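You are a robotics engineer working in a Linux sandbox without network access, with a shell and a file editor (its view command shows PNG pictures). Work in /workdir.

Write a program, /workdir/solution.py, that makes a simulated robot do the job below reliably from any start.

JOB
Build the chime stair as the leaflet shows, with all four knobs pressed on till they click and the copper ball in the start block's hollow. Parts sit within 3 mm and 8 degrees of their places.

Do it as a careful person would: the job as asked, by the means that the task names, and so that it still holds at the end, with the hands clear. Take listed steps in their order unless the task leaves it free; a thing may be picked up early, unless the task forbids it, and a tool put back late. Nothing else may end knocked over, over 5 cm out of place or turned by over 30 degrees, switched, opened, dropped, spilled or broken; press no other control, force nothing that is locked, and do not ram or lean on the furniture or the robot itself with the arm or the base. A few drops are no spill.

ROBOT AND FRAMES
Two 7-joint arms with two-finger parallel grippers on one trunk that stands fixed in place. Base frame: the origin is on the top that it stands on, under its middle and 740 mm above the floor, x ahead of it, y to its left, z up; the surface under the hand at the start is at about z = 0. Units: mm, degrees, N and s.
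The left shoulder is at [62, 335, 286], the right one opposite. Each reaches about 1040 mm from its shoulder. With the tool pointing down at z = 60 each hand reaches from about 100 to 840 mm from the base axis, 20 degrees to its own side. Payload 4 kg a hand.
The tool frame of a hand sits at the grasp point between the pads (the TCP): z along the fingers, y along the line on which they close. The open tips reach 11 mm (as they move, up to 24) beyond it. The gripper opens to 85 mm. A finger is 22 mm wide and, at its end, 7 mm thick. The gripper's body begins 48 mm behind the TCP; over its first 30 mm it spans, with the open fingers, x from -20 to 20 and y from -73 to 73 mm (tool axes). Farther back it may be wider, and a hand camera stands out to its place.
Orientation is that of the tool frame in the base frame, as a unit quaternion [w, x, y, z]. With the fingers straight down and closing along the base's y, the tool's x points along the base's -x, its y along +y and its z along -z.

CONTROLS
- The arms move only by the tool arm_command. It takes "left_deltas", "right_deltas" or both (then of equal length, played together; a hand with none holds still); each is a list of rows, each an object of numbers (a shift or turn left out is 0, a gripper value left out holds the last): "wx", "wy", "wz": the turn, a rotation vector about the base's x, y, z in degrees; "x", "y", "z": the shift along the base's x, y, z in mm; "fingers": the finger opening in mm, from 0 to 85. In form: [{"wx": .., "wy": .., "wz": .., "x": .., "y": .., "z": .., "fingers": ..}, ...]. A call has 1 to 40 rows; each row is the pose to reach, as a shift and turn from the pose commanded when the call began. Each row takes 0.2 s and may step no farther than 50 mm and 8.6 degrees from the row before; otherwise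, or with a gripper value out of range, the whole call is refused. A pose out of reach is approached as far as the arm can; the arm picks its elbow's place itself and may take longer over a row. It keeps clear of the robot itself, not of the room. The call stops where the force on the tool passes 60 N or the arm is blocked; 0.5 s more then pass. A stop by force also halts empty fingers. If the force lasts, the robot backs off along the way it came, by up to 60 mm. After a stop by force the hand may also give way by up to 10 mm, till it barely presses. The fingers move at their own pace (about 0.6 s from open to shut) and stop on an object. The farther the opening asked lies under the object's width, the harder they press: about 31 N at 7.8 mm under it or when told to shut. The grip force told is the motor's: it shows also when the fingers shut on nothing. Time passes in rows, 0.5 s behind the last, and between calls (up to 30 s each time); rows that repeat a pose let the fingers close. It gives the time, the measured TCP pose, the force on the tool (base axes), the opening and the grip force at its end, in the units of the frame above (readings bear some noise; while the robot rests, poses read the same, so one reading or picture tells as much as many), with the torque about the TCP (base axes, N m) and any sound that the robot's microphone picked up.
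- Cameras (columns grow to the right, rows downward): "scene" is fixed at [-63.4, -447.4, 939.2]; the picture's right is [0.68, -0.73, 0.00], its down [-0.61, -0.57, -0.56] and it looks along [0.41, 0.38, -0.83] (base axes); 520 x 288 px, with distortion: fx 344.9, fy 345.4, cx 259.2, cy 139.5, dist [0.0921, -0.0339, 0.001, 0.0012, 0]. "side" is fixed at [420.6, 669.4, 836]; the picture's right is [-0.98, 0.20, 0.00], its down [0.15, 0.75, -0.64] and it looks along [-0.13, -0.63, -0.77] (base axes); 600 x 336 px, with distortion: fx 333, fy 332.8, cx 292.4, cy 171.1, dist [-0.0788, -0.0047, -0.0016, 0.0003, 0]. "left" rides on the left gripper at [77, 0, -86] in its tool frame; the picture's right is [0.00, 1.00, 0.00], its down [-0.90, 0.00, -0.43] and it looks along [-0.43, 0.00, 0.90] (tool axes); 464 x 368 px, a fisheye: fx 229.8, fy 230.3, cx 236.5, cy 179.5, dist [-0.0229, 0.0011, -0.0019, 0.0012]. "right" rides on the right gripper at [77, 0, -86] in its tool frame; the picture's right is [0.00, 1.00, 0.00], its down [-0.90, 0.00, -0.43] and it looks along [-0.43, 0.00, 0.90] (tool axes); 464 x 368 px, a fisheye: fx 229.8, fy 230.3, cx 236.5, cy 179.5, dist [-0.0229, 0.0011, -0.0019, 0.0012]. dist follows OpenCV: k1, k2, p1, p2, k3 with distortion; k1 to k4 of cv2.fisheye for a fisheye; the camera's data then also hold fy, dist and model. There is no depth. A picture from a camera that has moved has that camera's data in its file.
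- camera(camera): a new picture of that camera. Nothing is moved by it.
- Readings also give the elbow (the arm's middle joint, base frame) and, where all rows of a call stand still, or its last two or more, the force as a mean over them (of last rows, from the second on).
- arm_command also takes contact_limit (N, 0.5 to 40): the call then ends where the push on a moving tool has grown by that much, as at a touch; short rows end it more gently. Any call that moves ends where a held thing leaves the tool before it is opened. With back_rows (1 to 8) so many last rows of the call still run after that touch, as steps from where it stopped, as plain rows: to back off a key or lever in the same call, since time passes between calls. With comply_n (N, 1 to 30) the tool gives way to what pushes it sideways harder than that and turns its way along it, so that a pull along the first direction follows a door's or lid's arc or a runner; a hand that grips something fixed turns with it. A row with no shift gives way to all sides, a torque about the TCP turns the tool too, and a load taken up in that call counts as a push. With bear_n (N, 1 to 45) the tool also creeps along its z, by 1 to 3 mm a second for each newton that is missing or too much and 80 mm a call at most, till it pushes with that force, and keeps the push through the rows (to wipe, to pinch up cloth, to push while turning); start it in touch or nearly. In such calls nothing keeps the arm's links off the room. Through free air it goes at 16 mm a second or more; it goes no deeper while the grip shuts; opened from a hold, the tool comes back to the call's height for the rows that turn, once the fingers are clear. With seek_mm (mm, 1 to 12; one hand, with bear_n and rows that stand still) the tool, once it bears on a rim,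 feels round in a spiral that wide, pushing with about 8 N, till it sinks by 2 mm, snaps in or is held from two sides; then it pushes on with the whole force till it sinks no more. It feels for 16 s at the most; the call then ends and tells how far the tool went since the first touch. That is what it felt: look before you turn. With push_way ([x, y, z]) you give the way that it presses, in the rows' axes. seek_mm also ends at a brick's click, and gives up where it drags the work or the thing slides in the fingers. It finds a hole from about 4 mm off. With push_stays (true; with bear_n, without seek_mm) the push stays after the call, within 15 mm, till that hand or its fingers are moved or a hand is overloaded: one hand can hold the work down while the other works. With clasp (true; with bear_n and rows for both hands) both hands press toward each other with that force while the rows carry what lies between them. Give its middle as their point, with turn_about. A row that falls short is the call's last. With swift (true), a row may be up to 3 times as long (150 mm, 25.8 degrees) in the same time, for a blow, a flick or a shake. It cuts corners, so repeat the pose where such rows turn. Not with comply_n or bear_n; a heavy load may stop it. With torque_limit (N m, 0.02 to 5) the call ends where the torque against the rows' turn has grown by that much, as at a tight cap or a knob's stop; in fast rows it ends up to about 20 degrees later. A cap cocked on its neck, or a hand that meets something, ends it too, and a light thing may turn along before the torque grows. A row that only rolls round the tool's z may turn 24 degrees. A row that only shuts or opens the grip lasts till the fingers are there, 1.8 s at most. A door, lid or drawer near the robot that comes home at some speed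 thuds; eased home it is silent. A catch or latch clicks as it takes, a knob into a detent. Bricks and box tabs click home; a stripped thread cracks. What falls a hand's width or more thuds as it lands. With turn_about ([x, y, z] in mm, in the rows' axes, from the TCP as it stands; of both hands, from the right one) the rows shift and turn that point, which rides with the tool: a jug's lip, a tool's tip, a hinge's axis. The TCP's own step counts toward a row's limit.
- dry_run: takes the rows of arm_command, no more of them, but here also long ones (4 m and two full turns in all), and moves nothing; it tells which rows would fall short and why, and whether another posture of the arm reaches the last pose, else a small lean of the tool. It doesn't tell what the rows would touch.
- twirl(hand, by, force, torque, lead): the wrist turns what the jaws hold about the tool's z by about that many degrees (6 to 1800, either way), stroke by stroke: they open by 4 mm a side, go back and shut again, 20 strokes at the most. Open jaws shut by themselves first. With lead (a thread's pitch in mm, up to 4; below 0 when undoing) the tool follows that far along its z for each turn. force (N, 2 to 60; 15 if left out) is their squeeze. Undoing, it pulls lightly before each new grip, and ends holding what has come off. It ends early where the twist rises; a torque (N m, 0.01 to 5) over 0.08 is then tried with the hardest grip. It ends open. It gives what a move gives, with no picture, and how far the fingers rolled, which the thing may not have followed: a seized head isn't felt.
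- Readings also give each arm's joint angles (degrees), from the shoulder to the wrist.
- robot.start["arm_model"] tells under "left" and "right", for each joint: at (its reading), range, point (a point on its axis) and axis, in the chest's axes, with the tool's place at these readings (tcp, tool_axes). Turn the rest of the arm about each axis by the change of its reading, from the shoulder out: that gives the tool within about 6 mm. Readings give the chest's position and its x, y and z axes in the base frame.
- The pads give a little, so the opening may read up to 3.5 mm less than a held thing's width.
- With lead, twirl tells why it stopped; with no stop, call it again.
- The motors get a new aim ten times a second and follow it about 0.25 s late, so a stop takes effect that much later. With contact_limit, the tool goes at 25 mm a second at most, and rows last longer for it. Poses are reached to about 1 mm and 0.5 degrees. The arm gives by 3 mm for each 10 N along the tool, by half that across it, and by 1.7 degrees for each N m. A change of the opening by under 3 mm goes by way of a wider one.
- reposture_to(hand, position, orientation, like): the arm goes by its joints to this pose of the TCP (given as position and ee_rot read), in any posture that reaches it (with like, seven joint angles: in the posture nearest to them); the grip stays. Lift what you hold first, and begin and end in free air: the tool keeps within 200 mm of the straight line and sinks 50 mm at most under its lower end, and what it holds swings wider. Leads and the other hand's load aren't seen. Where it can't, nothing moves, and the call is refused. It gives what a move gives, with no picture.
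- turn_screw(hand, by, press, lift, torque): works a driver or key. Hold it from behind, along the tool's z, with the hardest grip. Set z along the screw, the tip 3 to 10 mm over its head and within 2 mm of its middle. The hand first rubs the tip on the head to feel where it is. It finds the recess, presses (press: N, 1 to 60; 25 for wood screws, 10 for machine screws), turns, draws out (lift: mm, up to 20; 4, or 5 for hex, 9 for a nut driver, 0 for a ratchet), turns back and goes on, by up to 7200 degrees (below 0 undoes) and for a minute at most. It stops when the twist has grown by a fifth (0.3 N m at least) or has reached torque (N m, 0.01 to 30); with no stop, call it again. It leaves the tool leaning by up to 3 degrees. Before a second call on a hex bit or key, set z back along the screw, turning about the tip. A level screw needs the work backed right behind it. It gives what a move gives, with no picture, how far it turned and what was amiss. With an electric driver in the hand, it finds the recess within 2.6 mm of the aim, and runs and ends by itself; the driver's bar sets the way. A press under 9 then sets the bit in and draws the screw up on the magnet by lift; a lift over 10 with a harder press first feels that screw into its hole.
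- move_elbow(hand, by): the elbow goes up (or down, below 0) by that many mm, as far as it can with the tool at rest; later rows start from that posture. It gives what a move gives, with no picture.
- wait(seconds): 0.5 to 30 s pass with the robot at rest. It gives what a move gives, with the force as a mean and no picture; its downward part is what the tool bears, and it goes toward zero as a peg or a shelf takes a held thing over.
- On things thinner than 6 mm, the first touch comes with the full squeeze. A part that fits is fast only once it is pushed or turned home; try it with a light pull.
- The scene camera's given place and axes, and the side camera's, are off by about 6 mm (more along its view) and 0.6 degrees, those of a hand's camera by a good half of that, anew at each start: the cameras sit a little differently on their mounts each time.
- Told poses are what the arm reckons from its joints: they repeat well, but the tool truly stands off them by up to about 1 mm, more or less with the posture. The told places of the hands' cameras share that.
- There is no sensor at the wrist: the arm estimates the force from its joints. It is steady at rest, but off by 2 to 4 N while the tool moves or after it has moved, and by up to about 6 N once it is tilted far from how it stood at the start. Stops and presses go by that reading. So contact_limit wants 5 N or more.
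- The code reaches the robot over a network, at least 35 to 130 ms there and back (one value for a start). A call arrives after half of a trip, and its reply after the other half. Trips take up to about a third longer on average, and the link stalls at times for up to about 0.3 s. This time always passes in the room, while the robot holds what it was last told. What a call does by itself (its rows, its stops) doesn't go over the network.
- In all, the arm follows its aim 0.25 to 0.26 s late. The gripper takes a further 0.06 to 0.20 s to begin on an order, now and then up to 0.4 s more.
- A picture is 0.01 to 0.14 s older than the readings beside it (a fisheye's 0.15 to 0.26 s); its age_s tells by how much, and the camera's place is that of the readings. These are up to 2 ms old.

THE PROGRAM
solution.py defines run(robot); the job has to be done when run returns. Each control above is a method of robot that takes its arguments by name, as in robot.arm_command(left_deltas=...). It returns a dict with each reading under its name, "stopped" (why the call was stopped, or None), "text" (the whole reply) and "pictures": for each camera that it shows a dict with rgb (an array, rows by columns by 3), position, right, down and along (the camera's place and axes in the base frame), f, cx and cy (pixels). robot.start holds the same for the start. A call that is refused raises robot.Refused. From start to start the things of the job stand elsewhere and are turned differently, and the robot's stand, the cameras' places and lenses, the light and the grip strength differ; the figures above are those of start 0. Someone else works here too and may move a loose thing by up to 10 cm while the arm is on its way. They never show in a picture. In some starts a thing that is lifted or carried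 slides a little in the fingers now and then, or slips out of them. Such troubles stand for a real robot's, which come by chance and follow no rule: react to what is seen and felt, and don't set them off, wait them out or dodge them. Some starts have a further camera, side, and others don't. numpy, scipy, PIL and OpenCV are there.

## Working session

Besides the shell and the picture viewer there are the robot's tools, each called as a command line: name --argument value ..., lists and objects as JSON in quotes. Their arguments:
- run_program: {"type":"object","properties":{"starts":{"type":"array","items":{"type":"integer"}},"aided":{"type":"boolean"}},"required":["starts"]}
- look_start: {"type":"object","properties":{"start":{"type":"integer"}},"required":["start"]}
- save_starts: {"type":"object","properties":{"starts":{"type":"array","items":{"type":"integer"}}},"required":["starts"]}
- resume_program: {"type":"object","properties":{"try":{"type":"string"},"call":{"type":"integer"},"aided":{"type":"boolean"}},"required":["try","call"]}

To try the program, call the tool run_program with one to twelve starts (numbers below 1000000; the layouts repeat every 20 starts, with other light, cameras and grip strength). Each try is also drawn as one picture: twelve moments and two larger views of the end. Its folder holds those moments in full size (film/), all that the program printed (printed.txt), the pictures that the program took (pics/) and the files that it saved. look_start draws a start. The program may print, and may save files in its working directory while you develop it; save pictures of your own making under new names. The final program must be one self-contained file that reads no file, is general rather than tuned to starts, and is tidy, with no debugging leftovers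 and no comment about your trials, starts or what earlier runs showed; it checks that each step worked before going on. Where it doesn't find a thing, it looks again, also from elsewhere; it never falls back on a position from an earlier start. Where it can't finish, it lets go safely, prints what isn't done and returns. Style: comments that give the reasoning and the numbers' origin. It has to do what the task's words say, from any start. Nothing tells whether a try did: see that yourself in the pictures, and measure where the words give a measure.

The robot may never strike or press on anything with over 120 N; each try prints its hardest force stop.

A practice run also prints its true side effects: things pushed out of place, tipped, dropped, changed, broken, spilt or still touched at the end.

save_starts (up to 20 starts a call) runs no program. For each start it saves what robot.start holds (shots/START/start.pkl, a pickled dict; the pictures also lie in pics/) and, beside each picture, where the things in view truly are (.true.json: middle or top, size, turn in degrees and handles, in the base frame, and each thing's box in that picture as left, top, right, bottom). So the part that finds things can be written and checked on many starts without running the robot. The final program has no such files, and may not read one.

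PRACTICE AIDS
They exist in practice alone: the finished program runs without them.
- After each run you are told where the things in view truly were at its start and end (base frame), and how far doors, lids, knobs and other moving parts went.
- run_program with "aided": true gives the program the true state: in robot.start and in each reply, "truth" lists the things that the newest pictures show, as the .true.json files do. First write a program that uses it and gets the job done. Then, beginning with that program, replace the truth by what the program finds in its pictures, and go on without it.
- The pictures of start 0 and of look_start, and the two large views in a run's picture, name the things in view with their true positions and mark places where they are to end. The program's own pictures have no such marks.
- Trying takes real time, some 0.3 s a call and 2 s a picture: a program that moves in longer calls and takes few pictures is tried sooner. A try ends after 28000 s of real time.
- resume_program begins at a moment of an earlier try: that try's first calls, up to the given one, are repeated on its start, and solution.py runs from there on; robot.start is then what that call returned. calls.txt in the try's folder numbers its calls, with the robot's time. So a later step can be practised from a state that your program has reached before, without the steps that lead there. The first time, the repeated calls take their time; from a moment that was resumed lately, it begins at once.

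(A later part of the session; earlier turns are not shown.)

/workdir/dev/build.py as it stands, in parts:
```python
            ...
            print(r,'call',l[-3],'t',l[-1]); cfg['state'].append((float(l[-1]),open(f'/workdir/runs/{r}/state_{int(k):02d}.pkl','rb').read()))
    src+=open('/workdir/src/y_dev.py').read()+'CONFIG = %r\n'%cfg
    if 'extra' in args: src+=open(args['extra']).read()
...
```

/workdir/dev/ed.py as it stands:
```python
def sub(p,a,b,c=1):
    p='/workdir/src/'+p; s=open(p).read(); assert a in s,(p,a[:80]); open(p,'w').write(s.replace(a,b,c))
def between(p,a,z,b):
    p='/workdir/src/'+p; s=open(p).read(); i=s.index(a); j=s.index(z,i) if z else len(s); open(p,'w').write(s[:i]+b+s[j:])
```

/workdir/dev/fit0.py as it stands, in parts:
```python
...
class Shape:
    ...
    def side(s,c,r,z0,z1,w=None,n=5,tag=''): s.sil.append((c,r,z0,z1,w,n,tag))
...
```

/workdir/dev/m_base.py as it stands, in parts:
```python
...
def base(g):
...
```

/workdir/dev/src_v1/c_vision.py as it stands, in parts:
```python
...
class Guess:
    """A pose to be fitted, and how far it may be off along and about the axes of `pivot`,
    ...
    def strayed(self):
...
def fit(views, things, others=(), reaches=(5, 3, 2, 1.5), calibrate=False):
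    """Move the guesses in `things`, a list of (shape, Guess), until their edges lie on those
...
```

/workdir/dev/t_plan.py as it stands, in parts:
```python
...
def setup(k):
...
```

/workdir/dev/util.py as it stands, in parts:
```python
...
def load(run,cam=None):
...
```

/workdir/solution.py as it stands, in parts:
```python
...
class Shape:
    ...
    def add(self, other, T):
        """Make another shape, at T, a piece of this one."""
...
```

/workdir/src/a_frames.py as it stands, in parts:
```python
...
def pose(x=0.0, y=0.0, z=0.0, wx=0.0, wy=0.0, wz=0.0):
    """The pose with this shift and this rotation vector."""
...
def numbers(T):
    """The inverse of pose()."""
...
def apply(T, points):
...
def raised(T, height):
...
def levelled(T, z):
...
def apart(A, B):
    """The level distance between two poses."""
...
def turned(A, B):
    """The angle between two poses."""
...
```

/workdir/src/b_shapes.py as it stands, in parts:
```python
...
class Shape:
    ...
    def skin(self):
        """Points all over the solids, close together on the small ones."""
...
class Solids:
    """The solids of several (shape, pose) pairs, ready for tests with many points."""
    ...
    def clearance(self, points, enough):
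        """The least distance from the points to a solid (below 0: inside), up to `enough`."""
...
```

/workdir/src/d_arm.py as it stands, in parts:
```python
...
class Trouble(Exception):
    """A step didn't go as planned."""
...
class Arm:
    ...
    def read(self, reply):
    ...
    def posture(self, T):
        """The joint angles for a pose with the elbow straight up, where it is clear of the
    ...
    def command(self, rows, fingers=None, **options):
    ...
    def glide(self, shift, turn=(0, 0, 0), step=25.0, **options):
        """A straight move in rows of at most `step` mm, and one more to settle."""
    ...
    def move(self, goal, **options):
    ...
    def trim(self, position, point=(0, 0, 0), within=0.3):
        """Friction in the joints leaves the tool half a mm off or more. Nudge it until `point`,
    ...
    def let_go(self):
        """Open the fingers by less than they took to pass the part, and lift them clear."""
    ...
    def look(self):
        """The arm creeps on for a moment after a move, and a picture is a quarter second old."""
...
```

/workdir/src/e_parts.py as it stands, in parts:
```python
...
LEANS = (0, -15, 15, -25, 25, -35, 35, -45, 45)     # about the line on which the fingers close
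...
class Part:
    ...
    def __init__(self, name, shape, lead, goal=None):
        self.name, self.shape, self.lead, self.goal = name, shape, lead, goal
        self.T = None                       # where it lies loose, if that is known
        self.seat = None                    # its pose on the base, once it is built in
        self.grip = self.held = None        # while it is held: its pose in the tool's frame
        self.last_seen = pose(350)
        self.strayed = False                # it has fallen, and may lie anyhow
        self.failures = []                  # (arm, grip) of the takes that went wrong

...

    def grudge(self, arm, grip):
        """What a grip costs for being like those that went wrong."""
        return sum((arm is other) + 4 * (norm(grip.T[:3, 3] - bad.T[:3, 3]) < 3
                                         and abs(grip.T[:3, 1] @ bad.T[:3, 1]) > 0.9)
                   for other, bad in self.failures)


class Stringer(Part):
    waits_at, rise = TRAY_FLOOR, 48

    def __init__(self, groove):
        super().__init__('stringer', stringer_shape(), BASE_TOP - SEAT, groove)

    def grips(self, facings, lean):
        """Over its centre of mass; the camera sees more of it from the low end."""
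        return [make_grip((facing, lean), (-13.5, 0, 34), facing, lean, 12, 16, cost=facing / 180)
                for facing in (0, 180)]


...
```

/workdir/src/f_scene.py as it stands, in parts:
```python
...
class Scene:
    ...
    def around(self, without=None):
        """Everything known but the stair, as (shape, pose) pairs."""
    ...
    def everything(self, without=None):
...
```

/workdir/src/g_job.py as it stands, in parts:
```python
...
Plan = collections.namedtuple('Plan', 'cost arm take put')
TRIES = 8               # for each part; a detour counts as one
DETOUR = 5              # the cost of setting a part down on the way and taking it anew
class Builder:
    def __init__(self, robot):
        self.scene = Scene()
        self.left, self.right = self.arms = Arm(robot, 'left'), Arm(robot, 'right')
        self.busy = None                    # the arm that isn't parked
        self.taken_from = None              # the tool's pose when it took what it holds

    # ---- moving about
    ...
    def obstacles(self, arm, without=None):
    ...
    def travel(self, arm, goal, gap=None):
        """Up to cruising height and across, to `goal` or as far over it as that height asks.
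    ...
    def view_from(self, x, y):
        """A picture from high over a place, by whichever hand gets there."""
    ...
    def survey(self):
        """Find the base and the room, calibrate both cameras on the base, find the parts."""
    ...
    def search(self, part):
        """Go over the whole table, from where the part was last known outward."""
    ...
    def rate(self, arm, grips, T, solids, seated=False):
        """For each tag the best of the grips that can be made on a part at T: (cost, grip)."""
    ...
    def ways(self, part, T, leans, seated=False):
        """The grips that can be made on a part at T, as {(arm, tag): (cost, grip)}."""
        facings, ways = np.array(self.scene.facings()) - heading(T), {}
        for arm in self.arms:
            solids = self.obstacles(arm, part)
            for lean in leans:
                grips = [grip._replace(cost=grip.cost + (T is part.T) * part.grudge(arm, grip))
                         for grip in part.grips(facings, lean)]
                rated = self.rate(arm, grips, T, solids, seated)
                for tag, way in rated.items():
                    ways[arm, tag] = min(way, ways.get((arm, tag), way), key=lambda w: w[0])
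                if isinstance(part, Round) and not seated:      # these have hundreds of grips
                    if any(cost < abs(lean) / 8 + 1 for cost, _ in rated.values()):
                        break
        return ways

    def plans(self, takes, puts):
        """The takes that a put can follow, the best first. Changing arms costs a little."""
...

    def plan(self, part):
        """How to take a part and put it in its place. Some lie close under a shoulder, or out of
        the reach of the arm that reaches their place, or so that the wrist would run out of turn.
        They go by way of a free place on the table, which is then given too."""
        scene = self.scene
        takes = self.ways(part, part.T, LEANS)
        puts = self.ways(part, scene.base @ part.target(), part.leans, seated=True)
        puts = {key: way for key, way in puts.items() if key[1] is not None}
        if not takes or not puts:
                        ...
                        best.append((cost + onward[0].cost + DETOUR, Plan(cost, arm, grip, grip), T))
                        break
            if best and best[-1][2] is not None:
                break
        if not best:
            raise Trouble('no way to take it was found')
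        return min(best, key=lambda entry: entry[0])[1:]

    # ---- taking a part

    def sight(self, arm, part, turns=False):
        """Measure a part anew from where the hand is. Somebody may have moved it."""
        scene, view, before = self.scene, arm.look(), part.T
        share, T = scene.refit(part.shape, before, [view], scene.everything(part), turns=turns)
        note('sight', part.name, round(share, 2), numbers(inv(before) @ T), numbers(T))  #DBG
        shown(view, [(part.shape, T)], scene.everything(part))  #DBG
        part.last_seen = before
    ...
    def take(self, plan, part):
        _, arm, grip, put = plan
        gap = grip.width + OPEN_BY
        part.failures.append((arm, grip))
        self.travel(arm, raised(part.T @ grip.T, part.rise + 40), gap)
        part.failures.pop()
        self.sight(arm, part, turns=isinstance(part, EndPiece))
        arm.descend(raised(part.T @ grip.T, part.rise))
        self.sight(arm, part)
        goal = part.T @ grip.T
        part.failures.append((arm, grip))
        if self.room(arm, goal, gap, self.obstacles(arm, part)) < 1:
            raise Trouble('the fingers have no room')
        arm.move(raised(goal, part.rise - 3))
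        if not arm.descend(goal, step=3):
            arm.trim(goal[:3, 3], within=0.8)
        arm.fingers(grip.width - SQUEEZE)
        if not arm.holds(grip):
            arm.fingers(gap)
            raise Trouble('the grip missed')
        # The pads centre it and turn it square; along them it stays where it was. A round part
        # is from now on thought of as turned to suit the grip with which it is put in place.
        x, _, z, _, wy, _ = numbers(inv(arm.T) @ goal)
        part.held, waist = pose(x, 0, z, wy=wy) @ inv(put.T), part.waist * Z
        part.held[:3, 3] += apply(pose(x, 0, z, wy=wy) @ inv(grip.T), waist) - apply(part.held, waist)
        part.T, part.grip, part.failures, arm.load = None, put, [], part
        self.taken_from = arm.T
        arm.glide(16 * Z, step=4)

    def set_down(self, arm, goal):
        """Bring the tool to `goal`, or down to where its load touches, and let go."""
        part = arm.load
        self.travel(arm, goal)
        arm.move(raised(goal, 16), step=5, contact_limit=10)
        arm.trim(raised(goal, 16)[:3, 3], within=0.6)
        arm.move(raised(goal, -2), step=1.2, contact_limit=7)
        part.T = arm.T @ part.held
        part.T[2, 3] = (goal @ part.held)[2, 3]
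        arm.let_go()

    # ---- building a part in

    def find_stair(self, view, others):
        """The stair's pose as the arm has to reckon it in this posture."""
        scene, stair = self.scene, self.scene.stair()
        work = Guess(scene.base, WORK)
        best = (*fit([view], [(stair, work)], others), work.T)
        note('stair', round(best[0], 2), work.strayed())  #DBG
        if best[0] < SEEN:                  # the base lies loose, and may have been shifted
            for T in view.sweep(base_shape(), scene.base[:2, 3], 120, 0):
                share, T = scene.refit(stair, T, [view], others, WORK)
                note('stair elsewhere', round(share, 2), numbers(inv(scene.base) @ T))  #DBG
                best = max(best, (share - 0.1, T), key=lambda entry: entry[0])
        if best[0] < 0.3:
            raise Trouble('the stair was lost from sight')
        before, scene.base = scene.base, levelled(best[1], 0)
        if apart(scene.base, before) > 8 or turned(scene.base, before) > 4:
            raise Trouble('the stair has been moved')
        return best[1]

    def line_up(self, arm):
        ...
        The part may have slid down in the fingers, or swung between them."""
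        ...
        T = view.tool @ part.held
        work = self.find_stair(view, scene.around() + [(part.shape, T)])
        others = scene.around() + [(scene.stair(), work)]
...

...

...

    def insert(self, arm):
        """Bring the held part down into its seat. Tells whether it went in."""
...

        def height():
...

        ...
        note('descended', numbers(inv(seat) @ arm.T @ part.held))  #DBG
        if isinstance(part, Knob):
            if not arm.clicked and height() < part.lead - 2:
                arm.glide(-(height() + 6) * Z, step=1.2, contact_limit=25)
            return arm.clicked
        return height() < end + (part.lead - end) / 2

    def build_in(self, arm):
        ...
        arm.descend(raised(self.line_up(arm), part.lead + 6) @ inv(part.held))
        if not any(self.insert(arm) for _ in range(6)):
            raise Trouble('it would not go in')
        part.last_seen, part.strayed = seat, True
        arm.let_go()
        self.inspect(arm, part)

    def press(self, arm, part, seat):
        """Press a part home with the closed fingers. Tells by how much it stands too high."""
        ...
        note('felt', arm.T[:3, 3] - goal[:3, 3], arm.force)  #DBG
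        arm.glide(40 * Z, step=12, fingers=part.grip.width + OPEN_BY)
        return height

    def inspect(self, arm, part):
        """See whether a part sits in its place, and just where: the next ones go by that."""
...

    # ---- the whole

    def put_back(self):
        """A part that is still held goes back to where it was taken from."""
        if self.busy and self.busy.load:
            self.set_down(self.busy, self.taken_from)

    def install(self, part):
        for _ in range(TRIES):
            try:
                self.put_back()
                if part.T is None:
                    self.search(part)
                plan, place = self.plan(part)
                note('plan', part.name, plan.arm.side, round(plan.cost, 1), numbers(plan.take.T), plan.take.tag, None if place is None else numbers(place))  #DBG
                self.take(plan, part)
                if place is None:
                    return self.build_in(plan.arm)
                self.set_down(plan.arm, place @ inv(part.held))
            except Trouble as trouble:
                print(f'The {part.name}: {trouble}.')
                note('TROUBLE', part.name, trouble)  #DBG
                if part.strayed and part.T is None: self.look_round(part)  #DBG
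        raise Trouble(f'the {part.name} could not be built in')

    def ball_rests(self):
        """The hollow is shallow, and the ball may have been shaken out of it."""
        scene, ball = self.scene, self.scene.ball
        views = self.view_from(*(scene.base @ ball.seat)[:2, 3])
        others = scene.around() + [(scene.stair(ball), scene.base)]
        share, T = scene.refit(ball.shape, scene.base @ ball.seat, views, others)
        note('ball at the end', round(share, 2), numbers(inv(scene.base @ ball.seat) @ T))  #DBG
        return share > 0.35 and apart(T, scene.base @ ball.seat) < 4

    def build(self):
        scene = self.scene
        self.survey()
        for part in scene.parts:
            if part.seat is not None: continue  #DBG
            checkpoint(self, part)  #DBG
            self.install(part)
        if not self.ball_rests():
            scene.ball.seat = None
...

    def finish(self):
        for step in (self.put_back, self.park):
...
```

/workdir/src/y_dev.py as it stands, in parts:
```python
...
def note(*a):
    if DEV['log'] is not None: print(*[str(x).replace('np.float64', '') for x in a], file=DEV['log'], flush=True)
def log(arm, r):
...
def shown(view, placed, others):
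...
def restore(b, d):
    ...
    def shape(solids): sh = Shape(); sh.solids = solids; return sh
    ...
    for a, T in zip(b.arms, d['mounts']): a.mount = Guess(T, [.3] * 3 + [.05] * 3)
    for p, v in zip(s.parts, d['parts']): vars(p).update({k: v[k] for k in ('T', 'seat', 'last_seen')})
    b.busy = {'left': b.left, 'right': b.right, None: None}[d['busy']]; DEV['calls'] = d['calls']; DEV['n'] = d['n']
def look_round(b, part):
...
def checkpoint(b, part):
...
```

```bash
cd /workdir && python3 - <<'E'
exec(open('/workdir/dev/ed.py').read())
between('e_parts.py','    def grudge(self','class Stringer','''    def grudge(self, arm, grip):
        """What a grip costs for being like those that went wrong where the part now lies."""
        return sum((arm is other) + 4 * (norm(grip.T[:3, 3] - bad.T[:3, 3]) < 3
                                         and abs(grip.T[:3, 1] @ bad.T[:3, 1]) > 0.9)
                   for other, bad, T in self.takes if apart(T, self.T) < 5 and turned(T, self.T) < 8)


''')
sub('e_parts.py','''self.failures = []                  # (arm, grip) of the takes that went wrong''','''self.takes = []                     # (arm, grip, its pose) of each time it was taken''')
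sub('g_job.py','''                grips = [grip._replace(cost=grip.cost + (T is part.T) * part.grudge(arm, grip))
                         for grip in part.grips(facings, lean)]
''','''                grips = part.grips(facings, lean)
                if T is part.T:
                    grips = [g._replace(cost=g.cost + part.grudge(arm, g)) for g in grips]
''')
sub('g_job.py','''        part.failures.append((arm, grip))
        self.travel(arm, raised(part.T @ grip.T, part.rise + 40), gap)
        part.failures.pop()
''','''        part.takes.append((arm, grip, part.T))
        self.travel(arm, raised(part.T @ grip.T, part.rise + 40), gap)
''')
sub('g_job.py','''        part.failures.append((arm, grip))
        if self.room''','''        part.takes[-1] = (arm, grip, part.T)
        if self.room''')
sub('g_job.py','''        part.T, part.grip, part.failures, arm.load = None, put, [], part
        self.taken_from = arm.T
''','''        part.T, part.grip, arm.load = None, put, part
''')
between('g_job.py','    def set_down','    # ---- building','''    def set_down(self, arm, place, grip):
        part, goal = arm.load, place @ grip.T
        goal[:3, 3] += apply(place, part.waist * Z) - apply(goal @ part.held, part.waist * Z)
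        self.travel(arm, goal)
        arm.move(raised(goal, 16), step=5, contact_limit=10)
        arm.trim(raised(goal, 16)[:3, 3], within=0.6)
        arm.move(raised(goal, -2), step=1.2, contact_limit=7)
        part.T = pose(*(arm.T - goal)[:2, 3]) @ place
        arm.let_go()

''')
sub('g_job.py','''        self.taken_from = None              # the tool's pose when it took what it holds
''','')
sub('g_job.py','''            self.set_down(self.busy, self.taken_from)''','''            arm, grip, place = self.busy.load.takes[-1]
            self.set_down(arm, place, grip)''')
sub('g_job.py','''    def find_stair(self, view, others):
        """The stair's pose as the arm has to reckon it in this posture."""
        scene, stair = self.scene, self.scene.stair()
''','''    def find_stair(self, view, part, T):
        """The stair's pose as the arm has to reckon it in this posture; `part` is at T."""
        scene, stair = self.scene, self.scene.stair(part)
        others = scene.around() + [(part.shape, T)]
''')
sub('g_job.py','work = self.find_stair(view, scene.around() + [(part.shape, T)])','work = self.find_stair(view, part, T)')
sub('g_job.py','def insert(self, arm):','def insert(self, arm, feel):')
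sub('g_job.py','''        if isinstance(part, Knob):
            if not arm.clicked and height() < part.lead - 2:
                arm.glide(-(height() + 6) * Z, step=1.2, contact_limit=25)
            return arm.clicked
        return height() < end + (part.lead - end) / 2
''','''        entered = end + max(1.5, (part.lead - end) / 2)
        if feel and height() > entered and not arm.clicked:
            arm.command(np.zeros((2, 6)), bear_n=10, seek_mm=3, push_way=[0, 0, -1])
            note('sought', numbers(inv(seat) @ arm.T @ part.held))  #DBG
        if not isinstance(part, Knob):
            return height() < entered
        if not arm.clicked and height() < part.lead - 2:
            arm.glide(-(height() + 6) * Z, step=1.2, contact_limit=25)
        return arm.clicked
''')
sub('g_job.py','''        if not any(self.insert(arm) for _ in range(6)):
            raise Trouble('it would not go in')
        part.last_seen, part.strayed = seat, True
        arm.let_go()
        self.inspect(arm, part)
''','''        # Feeling round drags the loose base along, so it comes only after two plain tries.
        if not any(self.insert(arm, feel=k > 1) for k in range(5)):
            raise Trouble('it would not go in')
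        part.seat = part.target()
        arm.let_go()
        if not self.inspect(arm, part):
            part.seat, part.last_seen, part.strayed = None, seat, True
            raise Trouble('it is not seated')
''')
sub('g_job.py','arm.glide(40 * Z, step=12, fingers','arm.glide(55 * Z, step=12, fingers')
between('g_job.py','    def inspect(self','    # ---- the whole','''    def looks_seated(self, part, view):
        """See whether a part is in its place, and just where: the next ones go by that."""
        scene, target = self.scene, part.target()
        work = self.find_stair(view, part, scene.base @ target)
        guess = Guess(work @ target, (1, 1, 0.3, 0.1, 0.1, 1))
        share, = fit([view], [(part.shape, guess)], scene.around() + [(scene.stair(part), work)])
        note('inspect', part.name, round(share, 2), guess.strayed())  #DBG
        shown(view, [(scene.stair(part), work), (part.shape, guess.T)], scene.around())  #DBG
        if share < 0.4 or apart(guess.T, work @ target) > 2.5:
            return False
        part.seat = levelled(inv(work) @ guess.T, target[2, 3])
        return True

    def inspect(self, arm, part):
        """A knob has proved itself by its click. In doubt, look again from elsewhere."""
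        if isinstance(part, Knob):
            return True
        seat = self.scene.base @ part.seat
        if part.crown is not None and abs(self.press(arm, part, seat)) > 2:
            return False
        return (self.looks_seated(part, arm.look())
                or any(self.looks_seated(part, view) for view in self.view_from(*seat[:2, 3])))

''')
between('g_job.py','    def install(self','    def finish','''    def install(self, part):
        for _ in range(TRIES):
            try:
                self.put_back()
                if part.T is None:
                    self.search(part)
                plan, place = self.plan(part)
                note('plan', part.name, plan.arm.side, round(plan.cost, 1), numbers(plan.take.T), plan.take.tag, None if place is None else numbers(place))  #DBG
                self.take(plan, part)
                if place is None:
                    self.build_in(plan.arm)
                else:
                    self.set_down(plan.arm, place, plan.take)
            except Trouble as trouble:
                print(f'The {part.name}: {trouble}.')
                note('TROUBLE', part.name, trouble)  #DBG
                if part.strayed and part.T is None: self.look_round(part)  #DBG
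            if part.seat is not None:
                return
        raise Trouble(f'the {part.name} could not be built in')

    def build(self):
        scene, ball = self.scene, self.scene.ball
        self.survey()
        for part in scene.parts:
            if part.seat is not None: continue  #DBG
            checkpoint(self, part)  #DBG
            self.install(part)
        # The hollow is shallow, and the later steps may have shaken the ball out of it.
        seat = scene.base @ ball.seat
        if not all(self.looks_seated(ball, view) for view in self.view_from(*seat[:2, 3])):
            ball.seat, ball.last_seen = None, seat
            self.install(ball)

''')
E
python3 dev/build.py; (timeout 550 python3 dev/t_plan.py 0 1 2 3 4 5 6 7 8 9 > /tmp/p1.txt 2>&1 &) ; timeout 550 python3 dev/t_plan.py 10 11 12 13 14 15 16 17 18 19; sleep 5; cat /tmp/p1.txt
```

```text
1729 lines
10 19s blue bar l4 lean15 | yellow bar l10 lean15 | orange bar l6 | red bar l4 lean15 | end box l4 lean15 | ball l6 lean15(5.0, -4, 0) | knob r0(7.5, 0, 0)D(450,117) 8s
11 9s blue bar l4 lean15 | yellow bar l10 lean15 | orange bar l7 | end box l2 lean15D(600,-108)
12 11s purple bar l4 lean15 | green bar l4 lean15 | yellow bar l6 | orange bar l10 lean15 | knob r6 lean15(7.5, 0, -15) 3s
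13 21s purple bar l4 lean15 | green bar l5 lean15 | yellow bar l7 | orange bar l10 lean15 | start block r3 lean25D(425,-83) | end box r6 lean15 | knob l7 lean15(7.5, 0, -15) 9s
14 16s green bar l4 lean15 | yellow bar l6 | orange bar l10 lean15 | end box r2 lean15D(475,42) | knob r6 lean15(7.5, 0, -15) 5s | knob l7 lean15(7.5, 0, -15) 7s
15 17s purple bar l4 lean15 | green bar l5 lean15 | yellow bar r7 | orange bar l7 | red bar FAIL no way to take it was found | end box r5 lean15 | knob r6 lean15(7.5, 0, -15) 7s
16 41s purple bar l4 lean15 | green bar l4 lean15 | yellow bar r7 | orange bar l7 | red bar l4 lean15 | ball r6 lean15(5.0, -4, 0) 3s | knob l5(4.5, 4, 0) 21s | knob r7 lean15(7.5, 0, -15) 5s
17 22s yellow bar r7 | orange bar l11 lean15 | end box r4 lean15 | knob r5 lean25(7.5, 0, -25)D(225,-208) 4s | knob r6 lean15(7.5, 0, -15) 6s
18 31s purple bar l4 lean15 | green bar l5 lean15 | yellow bar r7 | orange bar l11 lean15 | start block l2 lean15D(600,317) | knob r6 lean15(7.5, 0, -15) 6s
19 12s yellow bar r6 | orange bar l10 lean15
0 12s purple bar l4 lean15 | green bar l4 lean15 | yellow bar l6 | orange bar l10 lean15 | knob r7 lean35(7.5, -7, -35)D(450,-58)
1 33s purple bar l4 lean15 | green bar l4 lean15 | yellow bar r7 | orange bar l10 lean15 | red bar l4 lean15 | end box l4 lean25D(475,-83) | knob r6 lean15(7.5, 0, -15) 9s
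2 24s purple bar l4 lean15 | green bar l4 lean15 | yellow bar l6 | orange bar l10 lean15 | end box r3 lean25D(450,67) | knob r7 lean15(7.5, 0, -15) 5s
3 15s purple bar r4 | green bar l4 lean15 | yellow bar l6 | orange bar l10 lean15 | end box r6 lean15 | knob r5 lean25(7.5, 0, -25)D(250,-108) 6s
4 29s yellow bar r6 | orange bar l10 lean15 | start block r4 lean15 | ball l8(5.0, 7, 0) 5s | knob l7 lean15(7.5, 0, -15) 12s
5 16s yellow bar r7 | orange bar l10 lean15 | start block r3 lean15D(600,-383)
6 16s green bar l4 lean15 | yellow bar r7 | orange bar l10 lean15 | ball r9 lean25(5.0, -7, 0) | knob r6 lean15(7.5, 0, -15)
7 19s green bar l4 lean15 | yellow bar l6 | orange bar l10 lean15 | end box r4 lean35D(600,-308) | ball r6 lean15(5.0, -4, 0) | knob r6 lean15(7.5, 0, -15) 3s
8 25s purple bar l4 lean15 | green bar l5 lean15 | yellow bar r7 | orange bar FAIL no way to take it was found | end box r3 lean25D(250,-58) | knob l4(7.5, -7, 0) 7s | knob r7 lean15(7.5, 0, -15) 7s
9 14s purple bar l4 lean15 | green bar l4 lean15 | yellow bar r7 | orange bar l7 | red bar l4 lean15 | knob r7 lean15(7.5, 0, -15) 6s
```

```bash
cd /workdir && cat > /tmp/p2.py <<'E'
exec(open('/workdir/dev/t_plan.py').read().split("if __name__")[0])
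for k,name in ((15,'red bar'),(8,'orange bar')):
    b=setup(k)
    for p in b.scene.parts:
        if p.name==name: break
        p.seat=p.target(); p.T=None
    print(k,numbers(p.T),numbers(b.scene.base))
    for nm,w in (('take',b.ways(p,p.T,LEANS)),('put',b.ways(p,b.scene.base@p.target(),LEANS,True))):
        print(nm,[(a.side[0],t,round(c,1)) for (a,t),(c,g) in w.items()])
E
python3 /tmp/p2.py | sed 's/np.float64//g'
```

```text
15 [287. 379.  13.   0.   0. -87.] [231. 109.   0.   0.   0. -17.]
take [('l', (90, -15, 7), (1.9)), ('l', (90, -15, 1), (4.9)), ('l', (90, -15, -1.2), (6.0)), ('l', (90, -25, 7), (3.1)), ('l', (90, -25, 1), (6.1)), ('l', (90, -25, -1.2), (7.2)), ('l', (90, -35, 7), (4.4)), ('l', (90, -35, 1), (7.4)), ('l', (90, -35, -1.2), (8.5)), ('l', (90, -45, 7), (5.6)), ('l', (90, -45, 1), (8.6)), ('l', (90, -45, -1.2), (9.7))]
put [('l', (90, 0, 7), (0.7)), ('l', (-90, 0, 7), (0.2)), ('l', (90, 0, 1), (3.7)), ('l', (-90, 0, 1), (3.2)), ('l', (90, 0, -1.2), (4.8)), ('l', (-90, 0, -1.2), (4.3)), ('l', (-90, -15, 7), (2.0)), ('l', (-90, -15, 1), (5.0)), ('l', (-90, -15, -1.2), (6.1)), ('l', (90, 15, 7), (4.1)), ('l', (90, 15, 1), (7.2)), ('l', (90, 15, -1.2), (8.2)), ('l', (-90, -25, 7), (3.2)), ('l', (-90, -25, 1), (6.2)), ('l', (-90, -25, -1.2), (7.3)), ('l', (90, 25, 7), (6.2)), ('l', (90, 25, 1), (9.2)), ('l', (90, 25, -1.2), (10.3)), ('l', (-90, -35, 7), (4.4)), ('l', (-90, -35, 1), (7.4)), ('l', (-90, -35, -1.2), (8.5)), ('l', (-90, -45, 7), (5.7)), ('l', (-90, -45, 1), (8.7)), ('l', (-90, -45, -1.2), (9.8)), ('r', (90, 0, 7), (0.0)), ('r', (90, 0, 1), (3.0)), ('r', (90, 0, -1.2), (4.1)), ('r', (90, -15, 7), (1.9)), ('r', (90, -15, 1), (4.9)), ('r', (90, -15, -1.2), (6.0)), ('r', (90, 15, 7), (1.9)), ('r', (90, 15, 1), (4.9)), ('r', (90, 15, -1.2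), (6.0)), ('r', (90, -25, 7), (3.1)), ('r', (90, -25, 1), (6.1)), ('r', (90, -25, -1.2), (7.2))]
8 [228. 488.  13.   0.   0. -86.] [219.  93.   0.   0.   0.  -4.]
take [('l', (90, -15, 1), (4.9)), ('l', (90, -15, -1.2), (6.0)), ('l', (-90, 15, 1), (8.3)), ('l', (-90, 15, -1.2), (9.3)), ('l', (90, -25, 1), (6.2)), ('l', (90, -25, -1.2), (7.3)), ('l', (90, -35, 1), (7.4)), ('l', (90, -35, -1.2), (8.5)), ('l', (90, -45, 1), (8.7)), ('l', (90, -45, -1.2), (9.8))]
put [('l', (90, 0, 7), (1.3)), ('l', (-90, 0, 7), (0.2)), ('l', (90, 0, 1), (4.3)), ('l', (-90, 0, 1), (3.2)), ('l', (90, 0, -1.2), (5.4)), ('l', (-90, 0, -1.2), (4.3)), ('l', (-90, -15, 7), (2.0)), ('l', (-90, -15, 1), (5.0)), ('l', (-90, -15, -1.2), (6.1)), ('l', (90, 15, 7), (5.0)), ('l', (90, 15, 1), (8.0)), ('l', (90, 15, -1.2), (9.1)), ('l', (-90, -25, 7), (3.2)), ('l', (-90, -25, 1), (6.2)), ('l', (-90, -25, -1.2), (7.3)), ('l', (-90, -35, 7), (4.4)), ('l', (-90, -35, 1), (7.4)), ('l', (-90, -35, -1.2), (8.5)), ('l', (-90, -45, 7), (5.7)), ('l', (-90, -45, 1), (8.7)), ('l', (-90, -45, -1.2), (9.8)), ('r', (90, 0, 7), (0.1)), ('r', (90, 0, 1), (3.1)), ('r', (90, 0, -1.2), (4.2)), ('r', (90, -15, 7), (1.9)), ('r', (-90, -15, 7), (3.9)), ('r', (90, -15, 1), (4.9)), ('r', (-90, -15, 1), (6.9)), ('r', (90, -15, -1.2), (6.0)), ('r', (-90, -15, -1.2), (8.0)), ('r', (90, 15, 7), (2.0)), ('r', (90, 15, 1), (5.0)), ('r', (90, 15, -1.2), (6.1))]
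```

```bash
cd /workdir && python3 - <<'E'
exec(open('/workdir/dev/ed.py').read())
between('g_job.py','    def plan(self, part):','    # ---- taking a part','''    def stops(self, part):
        """Free places at which a part can be set down, the handiest first."""
        scene = self.scene
        solids = Solids(scene.everything(part)[1:])
        space = norm(part.shape.skin[:, :2], axis=1).max() + 30
        places = [pose(x, y) for x in range(225, 650, 25)
                  for y in np.arange(scene.corner[1, 3] + 100, scene.base[1, 3] + 300, 25)]
        places = [T for T in places if solids.clearance(T[None, :3, 3], space) >= space]
        places.sort(key=lambda T: apart(T, part.T) + 2 * apart(T, scene.base))
        stops = [T @ pose(wz=yaw) for T in places[:40:3] for yaw in range(0, 360, 30)]
        if isinstance(part, Bar):           # on the rails, where others lay, a deep grip is possible
            rails = [T for bar in scene.parts if isinstance(bar, Bar) and bar.seat is not None
                     for _, _, T in bar.takes[:1] if solids.clearance(T[None, :3, 3] + 9 * Z, 8) > 7]
            stops = [T @ pose(wz=yaw) for T in rails for yaw in (0, 180)] + stops
        return stops

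    def plan(self, part):
        """How to take a part and put it in its place. Some lie close under a shoulder, or out of
        the reach of the arm that reaches their place, or so that the wrist would run out of turn.
        They go by way of a free place, which is then given too."""
        scene = self.scene
        takes = self.ways(part, part.T, LEANS)
        puts = self.ways(part, scene.base @ part.target(), part.leans, seated=True)
        puts = {key: way for key, way in puts.items() if key[1] is not None}
        if not takes or not puts:
            raise Trouble('the hand has no room for it')
        best = (math.inf, None, None)
        for plan in self.plans(takes, puts)[:1]:
            best = (plan.cost, plan, None)
        least_put = min(cost for cost, _ in puts.values())
        stops = functools.cache(lambda: self.stops(part))
        for (arm, _), (cost, grip) in sorted(takes.items(), key=lambda take: take[1][0])[:10]:
            if best[0] < cost + DETOUR + least_put + 1.5:
                break
            solids = self.obstacles(arm, part)
            easy = (T for T in stops() if self.rate(arm, [grip], T, solids).get(
                grip.tag, [math.inf])[0] < grip.cost + 0.7)
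            for T in itertools.islice(easy, 12):
                for onward in self.plans(self.ways(part, T, [0]), puts)[:1]:
                    if cost + DETOUR + onward.cost < best[0]:
                        best = (cost + DETOUR + onward.cost, Plan(cost, arm, grip, grip), T)
                if best[0] < cost + DETOUR + least_put + 1.5:
                    break
        if best[1] is None:
            raise Trouble('no way to take it was found')
        return best[1:]

''')
sub('y_dev.py',"for k in ('T', 'seat', 'last_seen')})","for k in ('T', 'seat', 'last_seen')})")
E
sed -i 's/        p.seat=p.target(); p.T=None/        p.takes=[(None,None,p.T)]; p.seat=p.target(); p.T=None/' dev/t_plan.py
(timeout 550 python3 dev/t_plan.py 0 1 2 3 4 5 6 7 8 9 > /tmp/p1.txt 2>&1 &) ; timeout 550 python3 dev/t_plan.py 10 11 12 13 14 15 16 17 18 19 > /tmp/p2.txt 2>&1; sleep 15; cat /tmp/p1.txt /tmp/p2.txt | sed 's/[a-z]* bar [lr][0-7]\( lean15\)\? | //g'
```

```text
0 11s orange bar l10 lean15 | knob r7 lean35(7.5, -7, -35)D(450,-58)
1 34s orange bar l10 lean15 | end box l4 lean25D(475,-83) | knob r6 lean15(7.5, 0, -15) 9s
2 23s orange bar l10 lean15 | end box r3 lean25D(450,67) | knob r7 lean15(7.5, 0, -15) 6s
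3 16s orange bar l10 lean15 | end box r6 lean15 | knob r5 lean25(7.5, 0, -25)D(250,-108) 6s
4 29s orange bar l10 lean15 | start block r4 lean15 | ball l8(5.0, 7, 0) 5s | knob l7 lean15(7.5, 0, -15) 13s
5 15s orange bar l10 lean15 | start block r3 lean15D(600,-383)
6 17s orange bar l10 lean15 | ball r9 lean25(5.0, -7, 0) | knob r6 lean15(7.5, 0, -15)
7 15s orange bar l10 lean15 | end box r4 lean35D(600,-358) | ball r6 lean15(5.0, -4, 0) | knob r6 lean15(7.5, 0, -15) 3s
8 22s orange bar l5 lean15D(243,288) | end box r3 lean25D(250,-58) | knob l4(7.5, -7, 0) 6s | knob r7 lean15(7.5, 0, -15) 6s
9 12s knob r7 lean15(7.5, 0, -15) 5s
10 18s yellow bar l10 lean15 | end box l4 lean15 | ball l6 lean15(5.0, -4, 0) | knob r0(7.5, 0, 0)D(450,117) 7s
11 10s yellow bar l10 lean15 | end box r3 lean25D(600,-108)
12 12s orange bar l10 lean15 | knob r6 lean15(7.5, 0, -15) 3s
13 22s orange bar l10 lean15 | start block r3 lean25D(425,-83) | end box r6 lean15 | knob l7 lean15(7.5, 0, -15) 9s
14 16s orange bar l10 lean15 | end box r2 lean15D(475,42) | knob r6 lean15(7.5, 0, -15) 4s | knob l7 lean15(7.5, 0, -15) 7s
15 18s red bar l2 lean15D(289,329) | end box r5 lean15 | knob r6 lean15(7.5, 0, -15) 8s
16 39s ball r6 lean15(5.0, -4, 0) | knob l5(4.5, 4, 0) 20s | knob r7 lean15(7.5, 0, -15) 5s
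17 20s orange bar l11 lean15 | end box r4 lean15 | knob r5 lean25(7.5, 0, -25)D(225,-208) 4s | knob r6 lean15(7.5, 0, -15) 4s
18 27s orange bar l11 lean15 | start block l2 lean15D(600,342) | knob r6 lean15(7.5, 0, -15) 5s
19 12s orange bar l10 lean15
```

```bash
cd /workdir && python3 dev/build.py until=3 && cat > dev/lint.py <<'E'
import ast,sys,builtins,symtable
src=open('/workdir/solution.py').read(); t=symtable.symtable(src,'s','exec'); G={s.get_name() for s in t.get_symbols() if s.is_assigned() or s.is_imported() or s.is_namespace()}|set(dir(builtins))
used=set()
def walk(t):
    for s in t.get_symbols():
        if s.is_referenced(): used.add(s.get_name())
        if s.is_global() and s.is_referenced() and s.get_name() not in G: print('undefined',s.get_name(),'in',t.get_name())
        if t.get_type()=='function' and s.is_local() and not s.is_referenced() and not s.is_parameter() and s.get_name()!='_' and not any(s.get_name() in [x.get_name() for x in c.get_symbols()] for c in t.get_children()): print('unused',s.get_name(),'in',t.get_name())
    for c in t.get_children(): walk(c)
walk(t); print('unused globals',sorted(G-used-set(dir(builtins))))
A=[n for n in ast.walk(ast.parse(src))]; attrs={n.attr for n in A if isinstance(n,ast.Attribute) and isinstance(n.ctx,ast.Load)}|used
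print('unused methods',[n.name for n in A if isinstance(n,ast.FunctionDef) and n.name not in attrs and not n.name.startswith('__')])
print('unused attrs',{n.attr for n in A if isinstance(n,ast.Attribute) and isinstance(n.ctx,ast.Store)}-attrs)
print('long',[i+1 for i,l in enumerate(src.split('# ======')[0].splitlines()) if len(l)>100 and '#DBG' not in l])
E
python3 dev/lint.py; python3 dev/build.py
```

```text
1739 lines
unused along in rectangle
unused far in rectangle
unused half in rectangle
unused spacing in skin
unused level in fence_shape
unused normal in fit
unused pixels in fit
unused owner in fit
unused met in fit
unused keys in command
unused grip in command
unused point in grips
unused depth in grips
unused outward in grips
unused cost in grips
unused tag in grips
unused solids in stops
unused space in stops
unused trial in line_up
unused v in restore
unused globals ['copy', 'os']
unused methods ['trial']
unused attrs set()
long [911, 1102, 1116, 1135, 1314, 1330, 1384, 1398, 1400, 1476, 1529]
1739 lines
```

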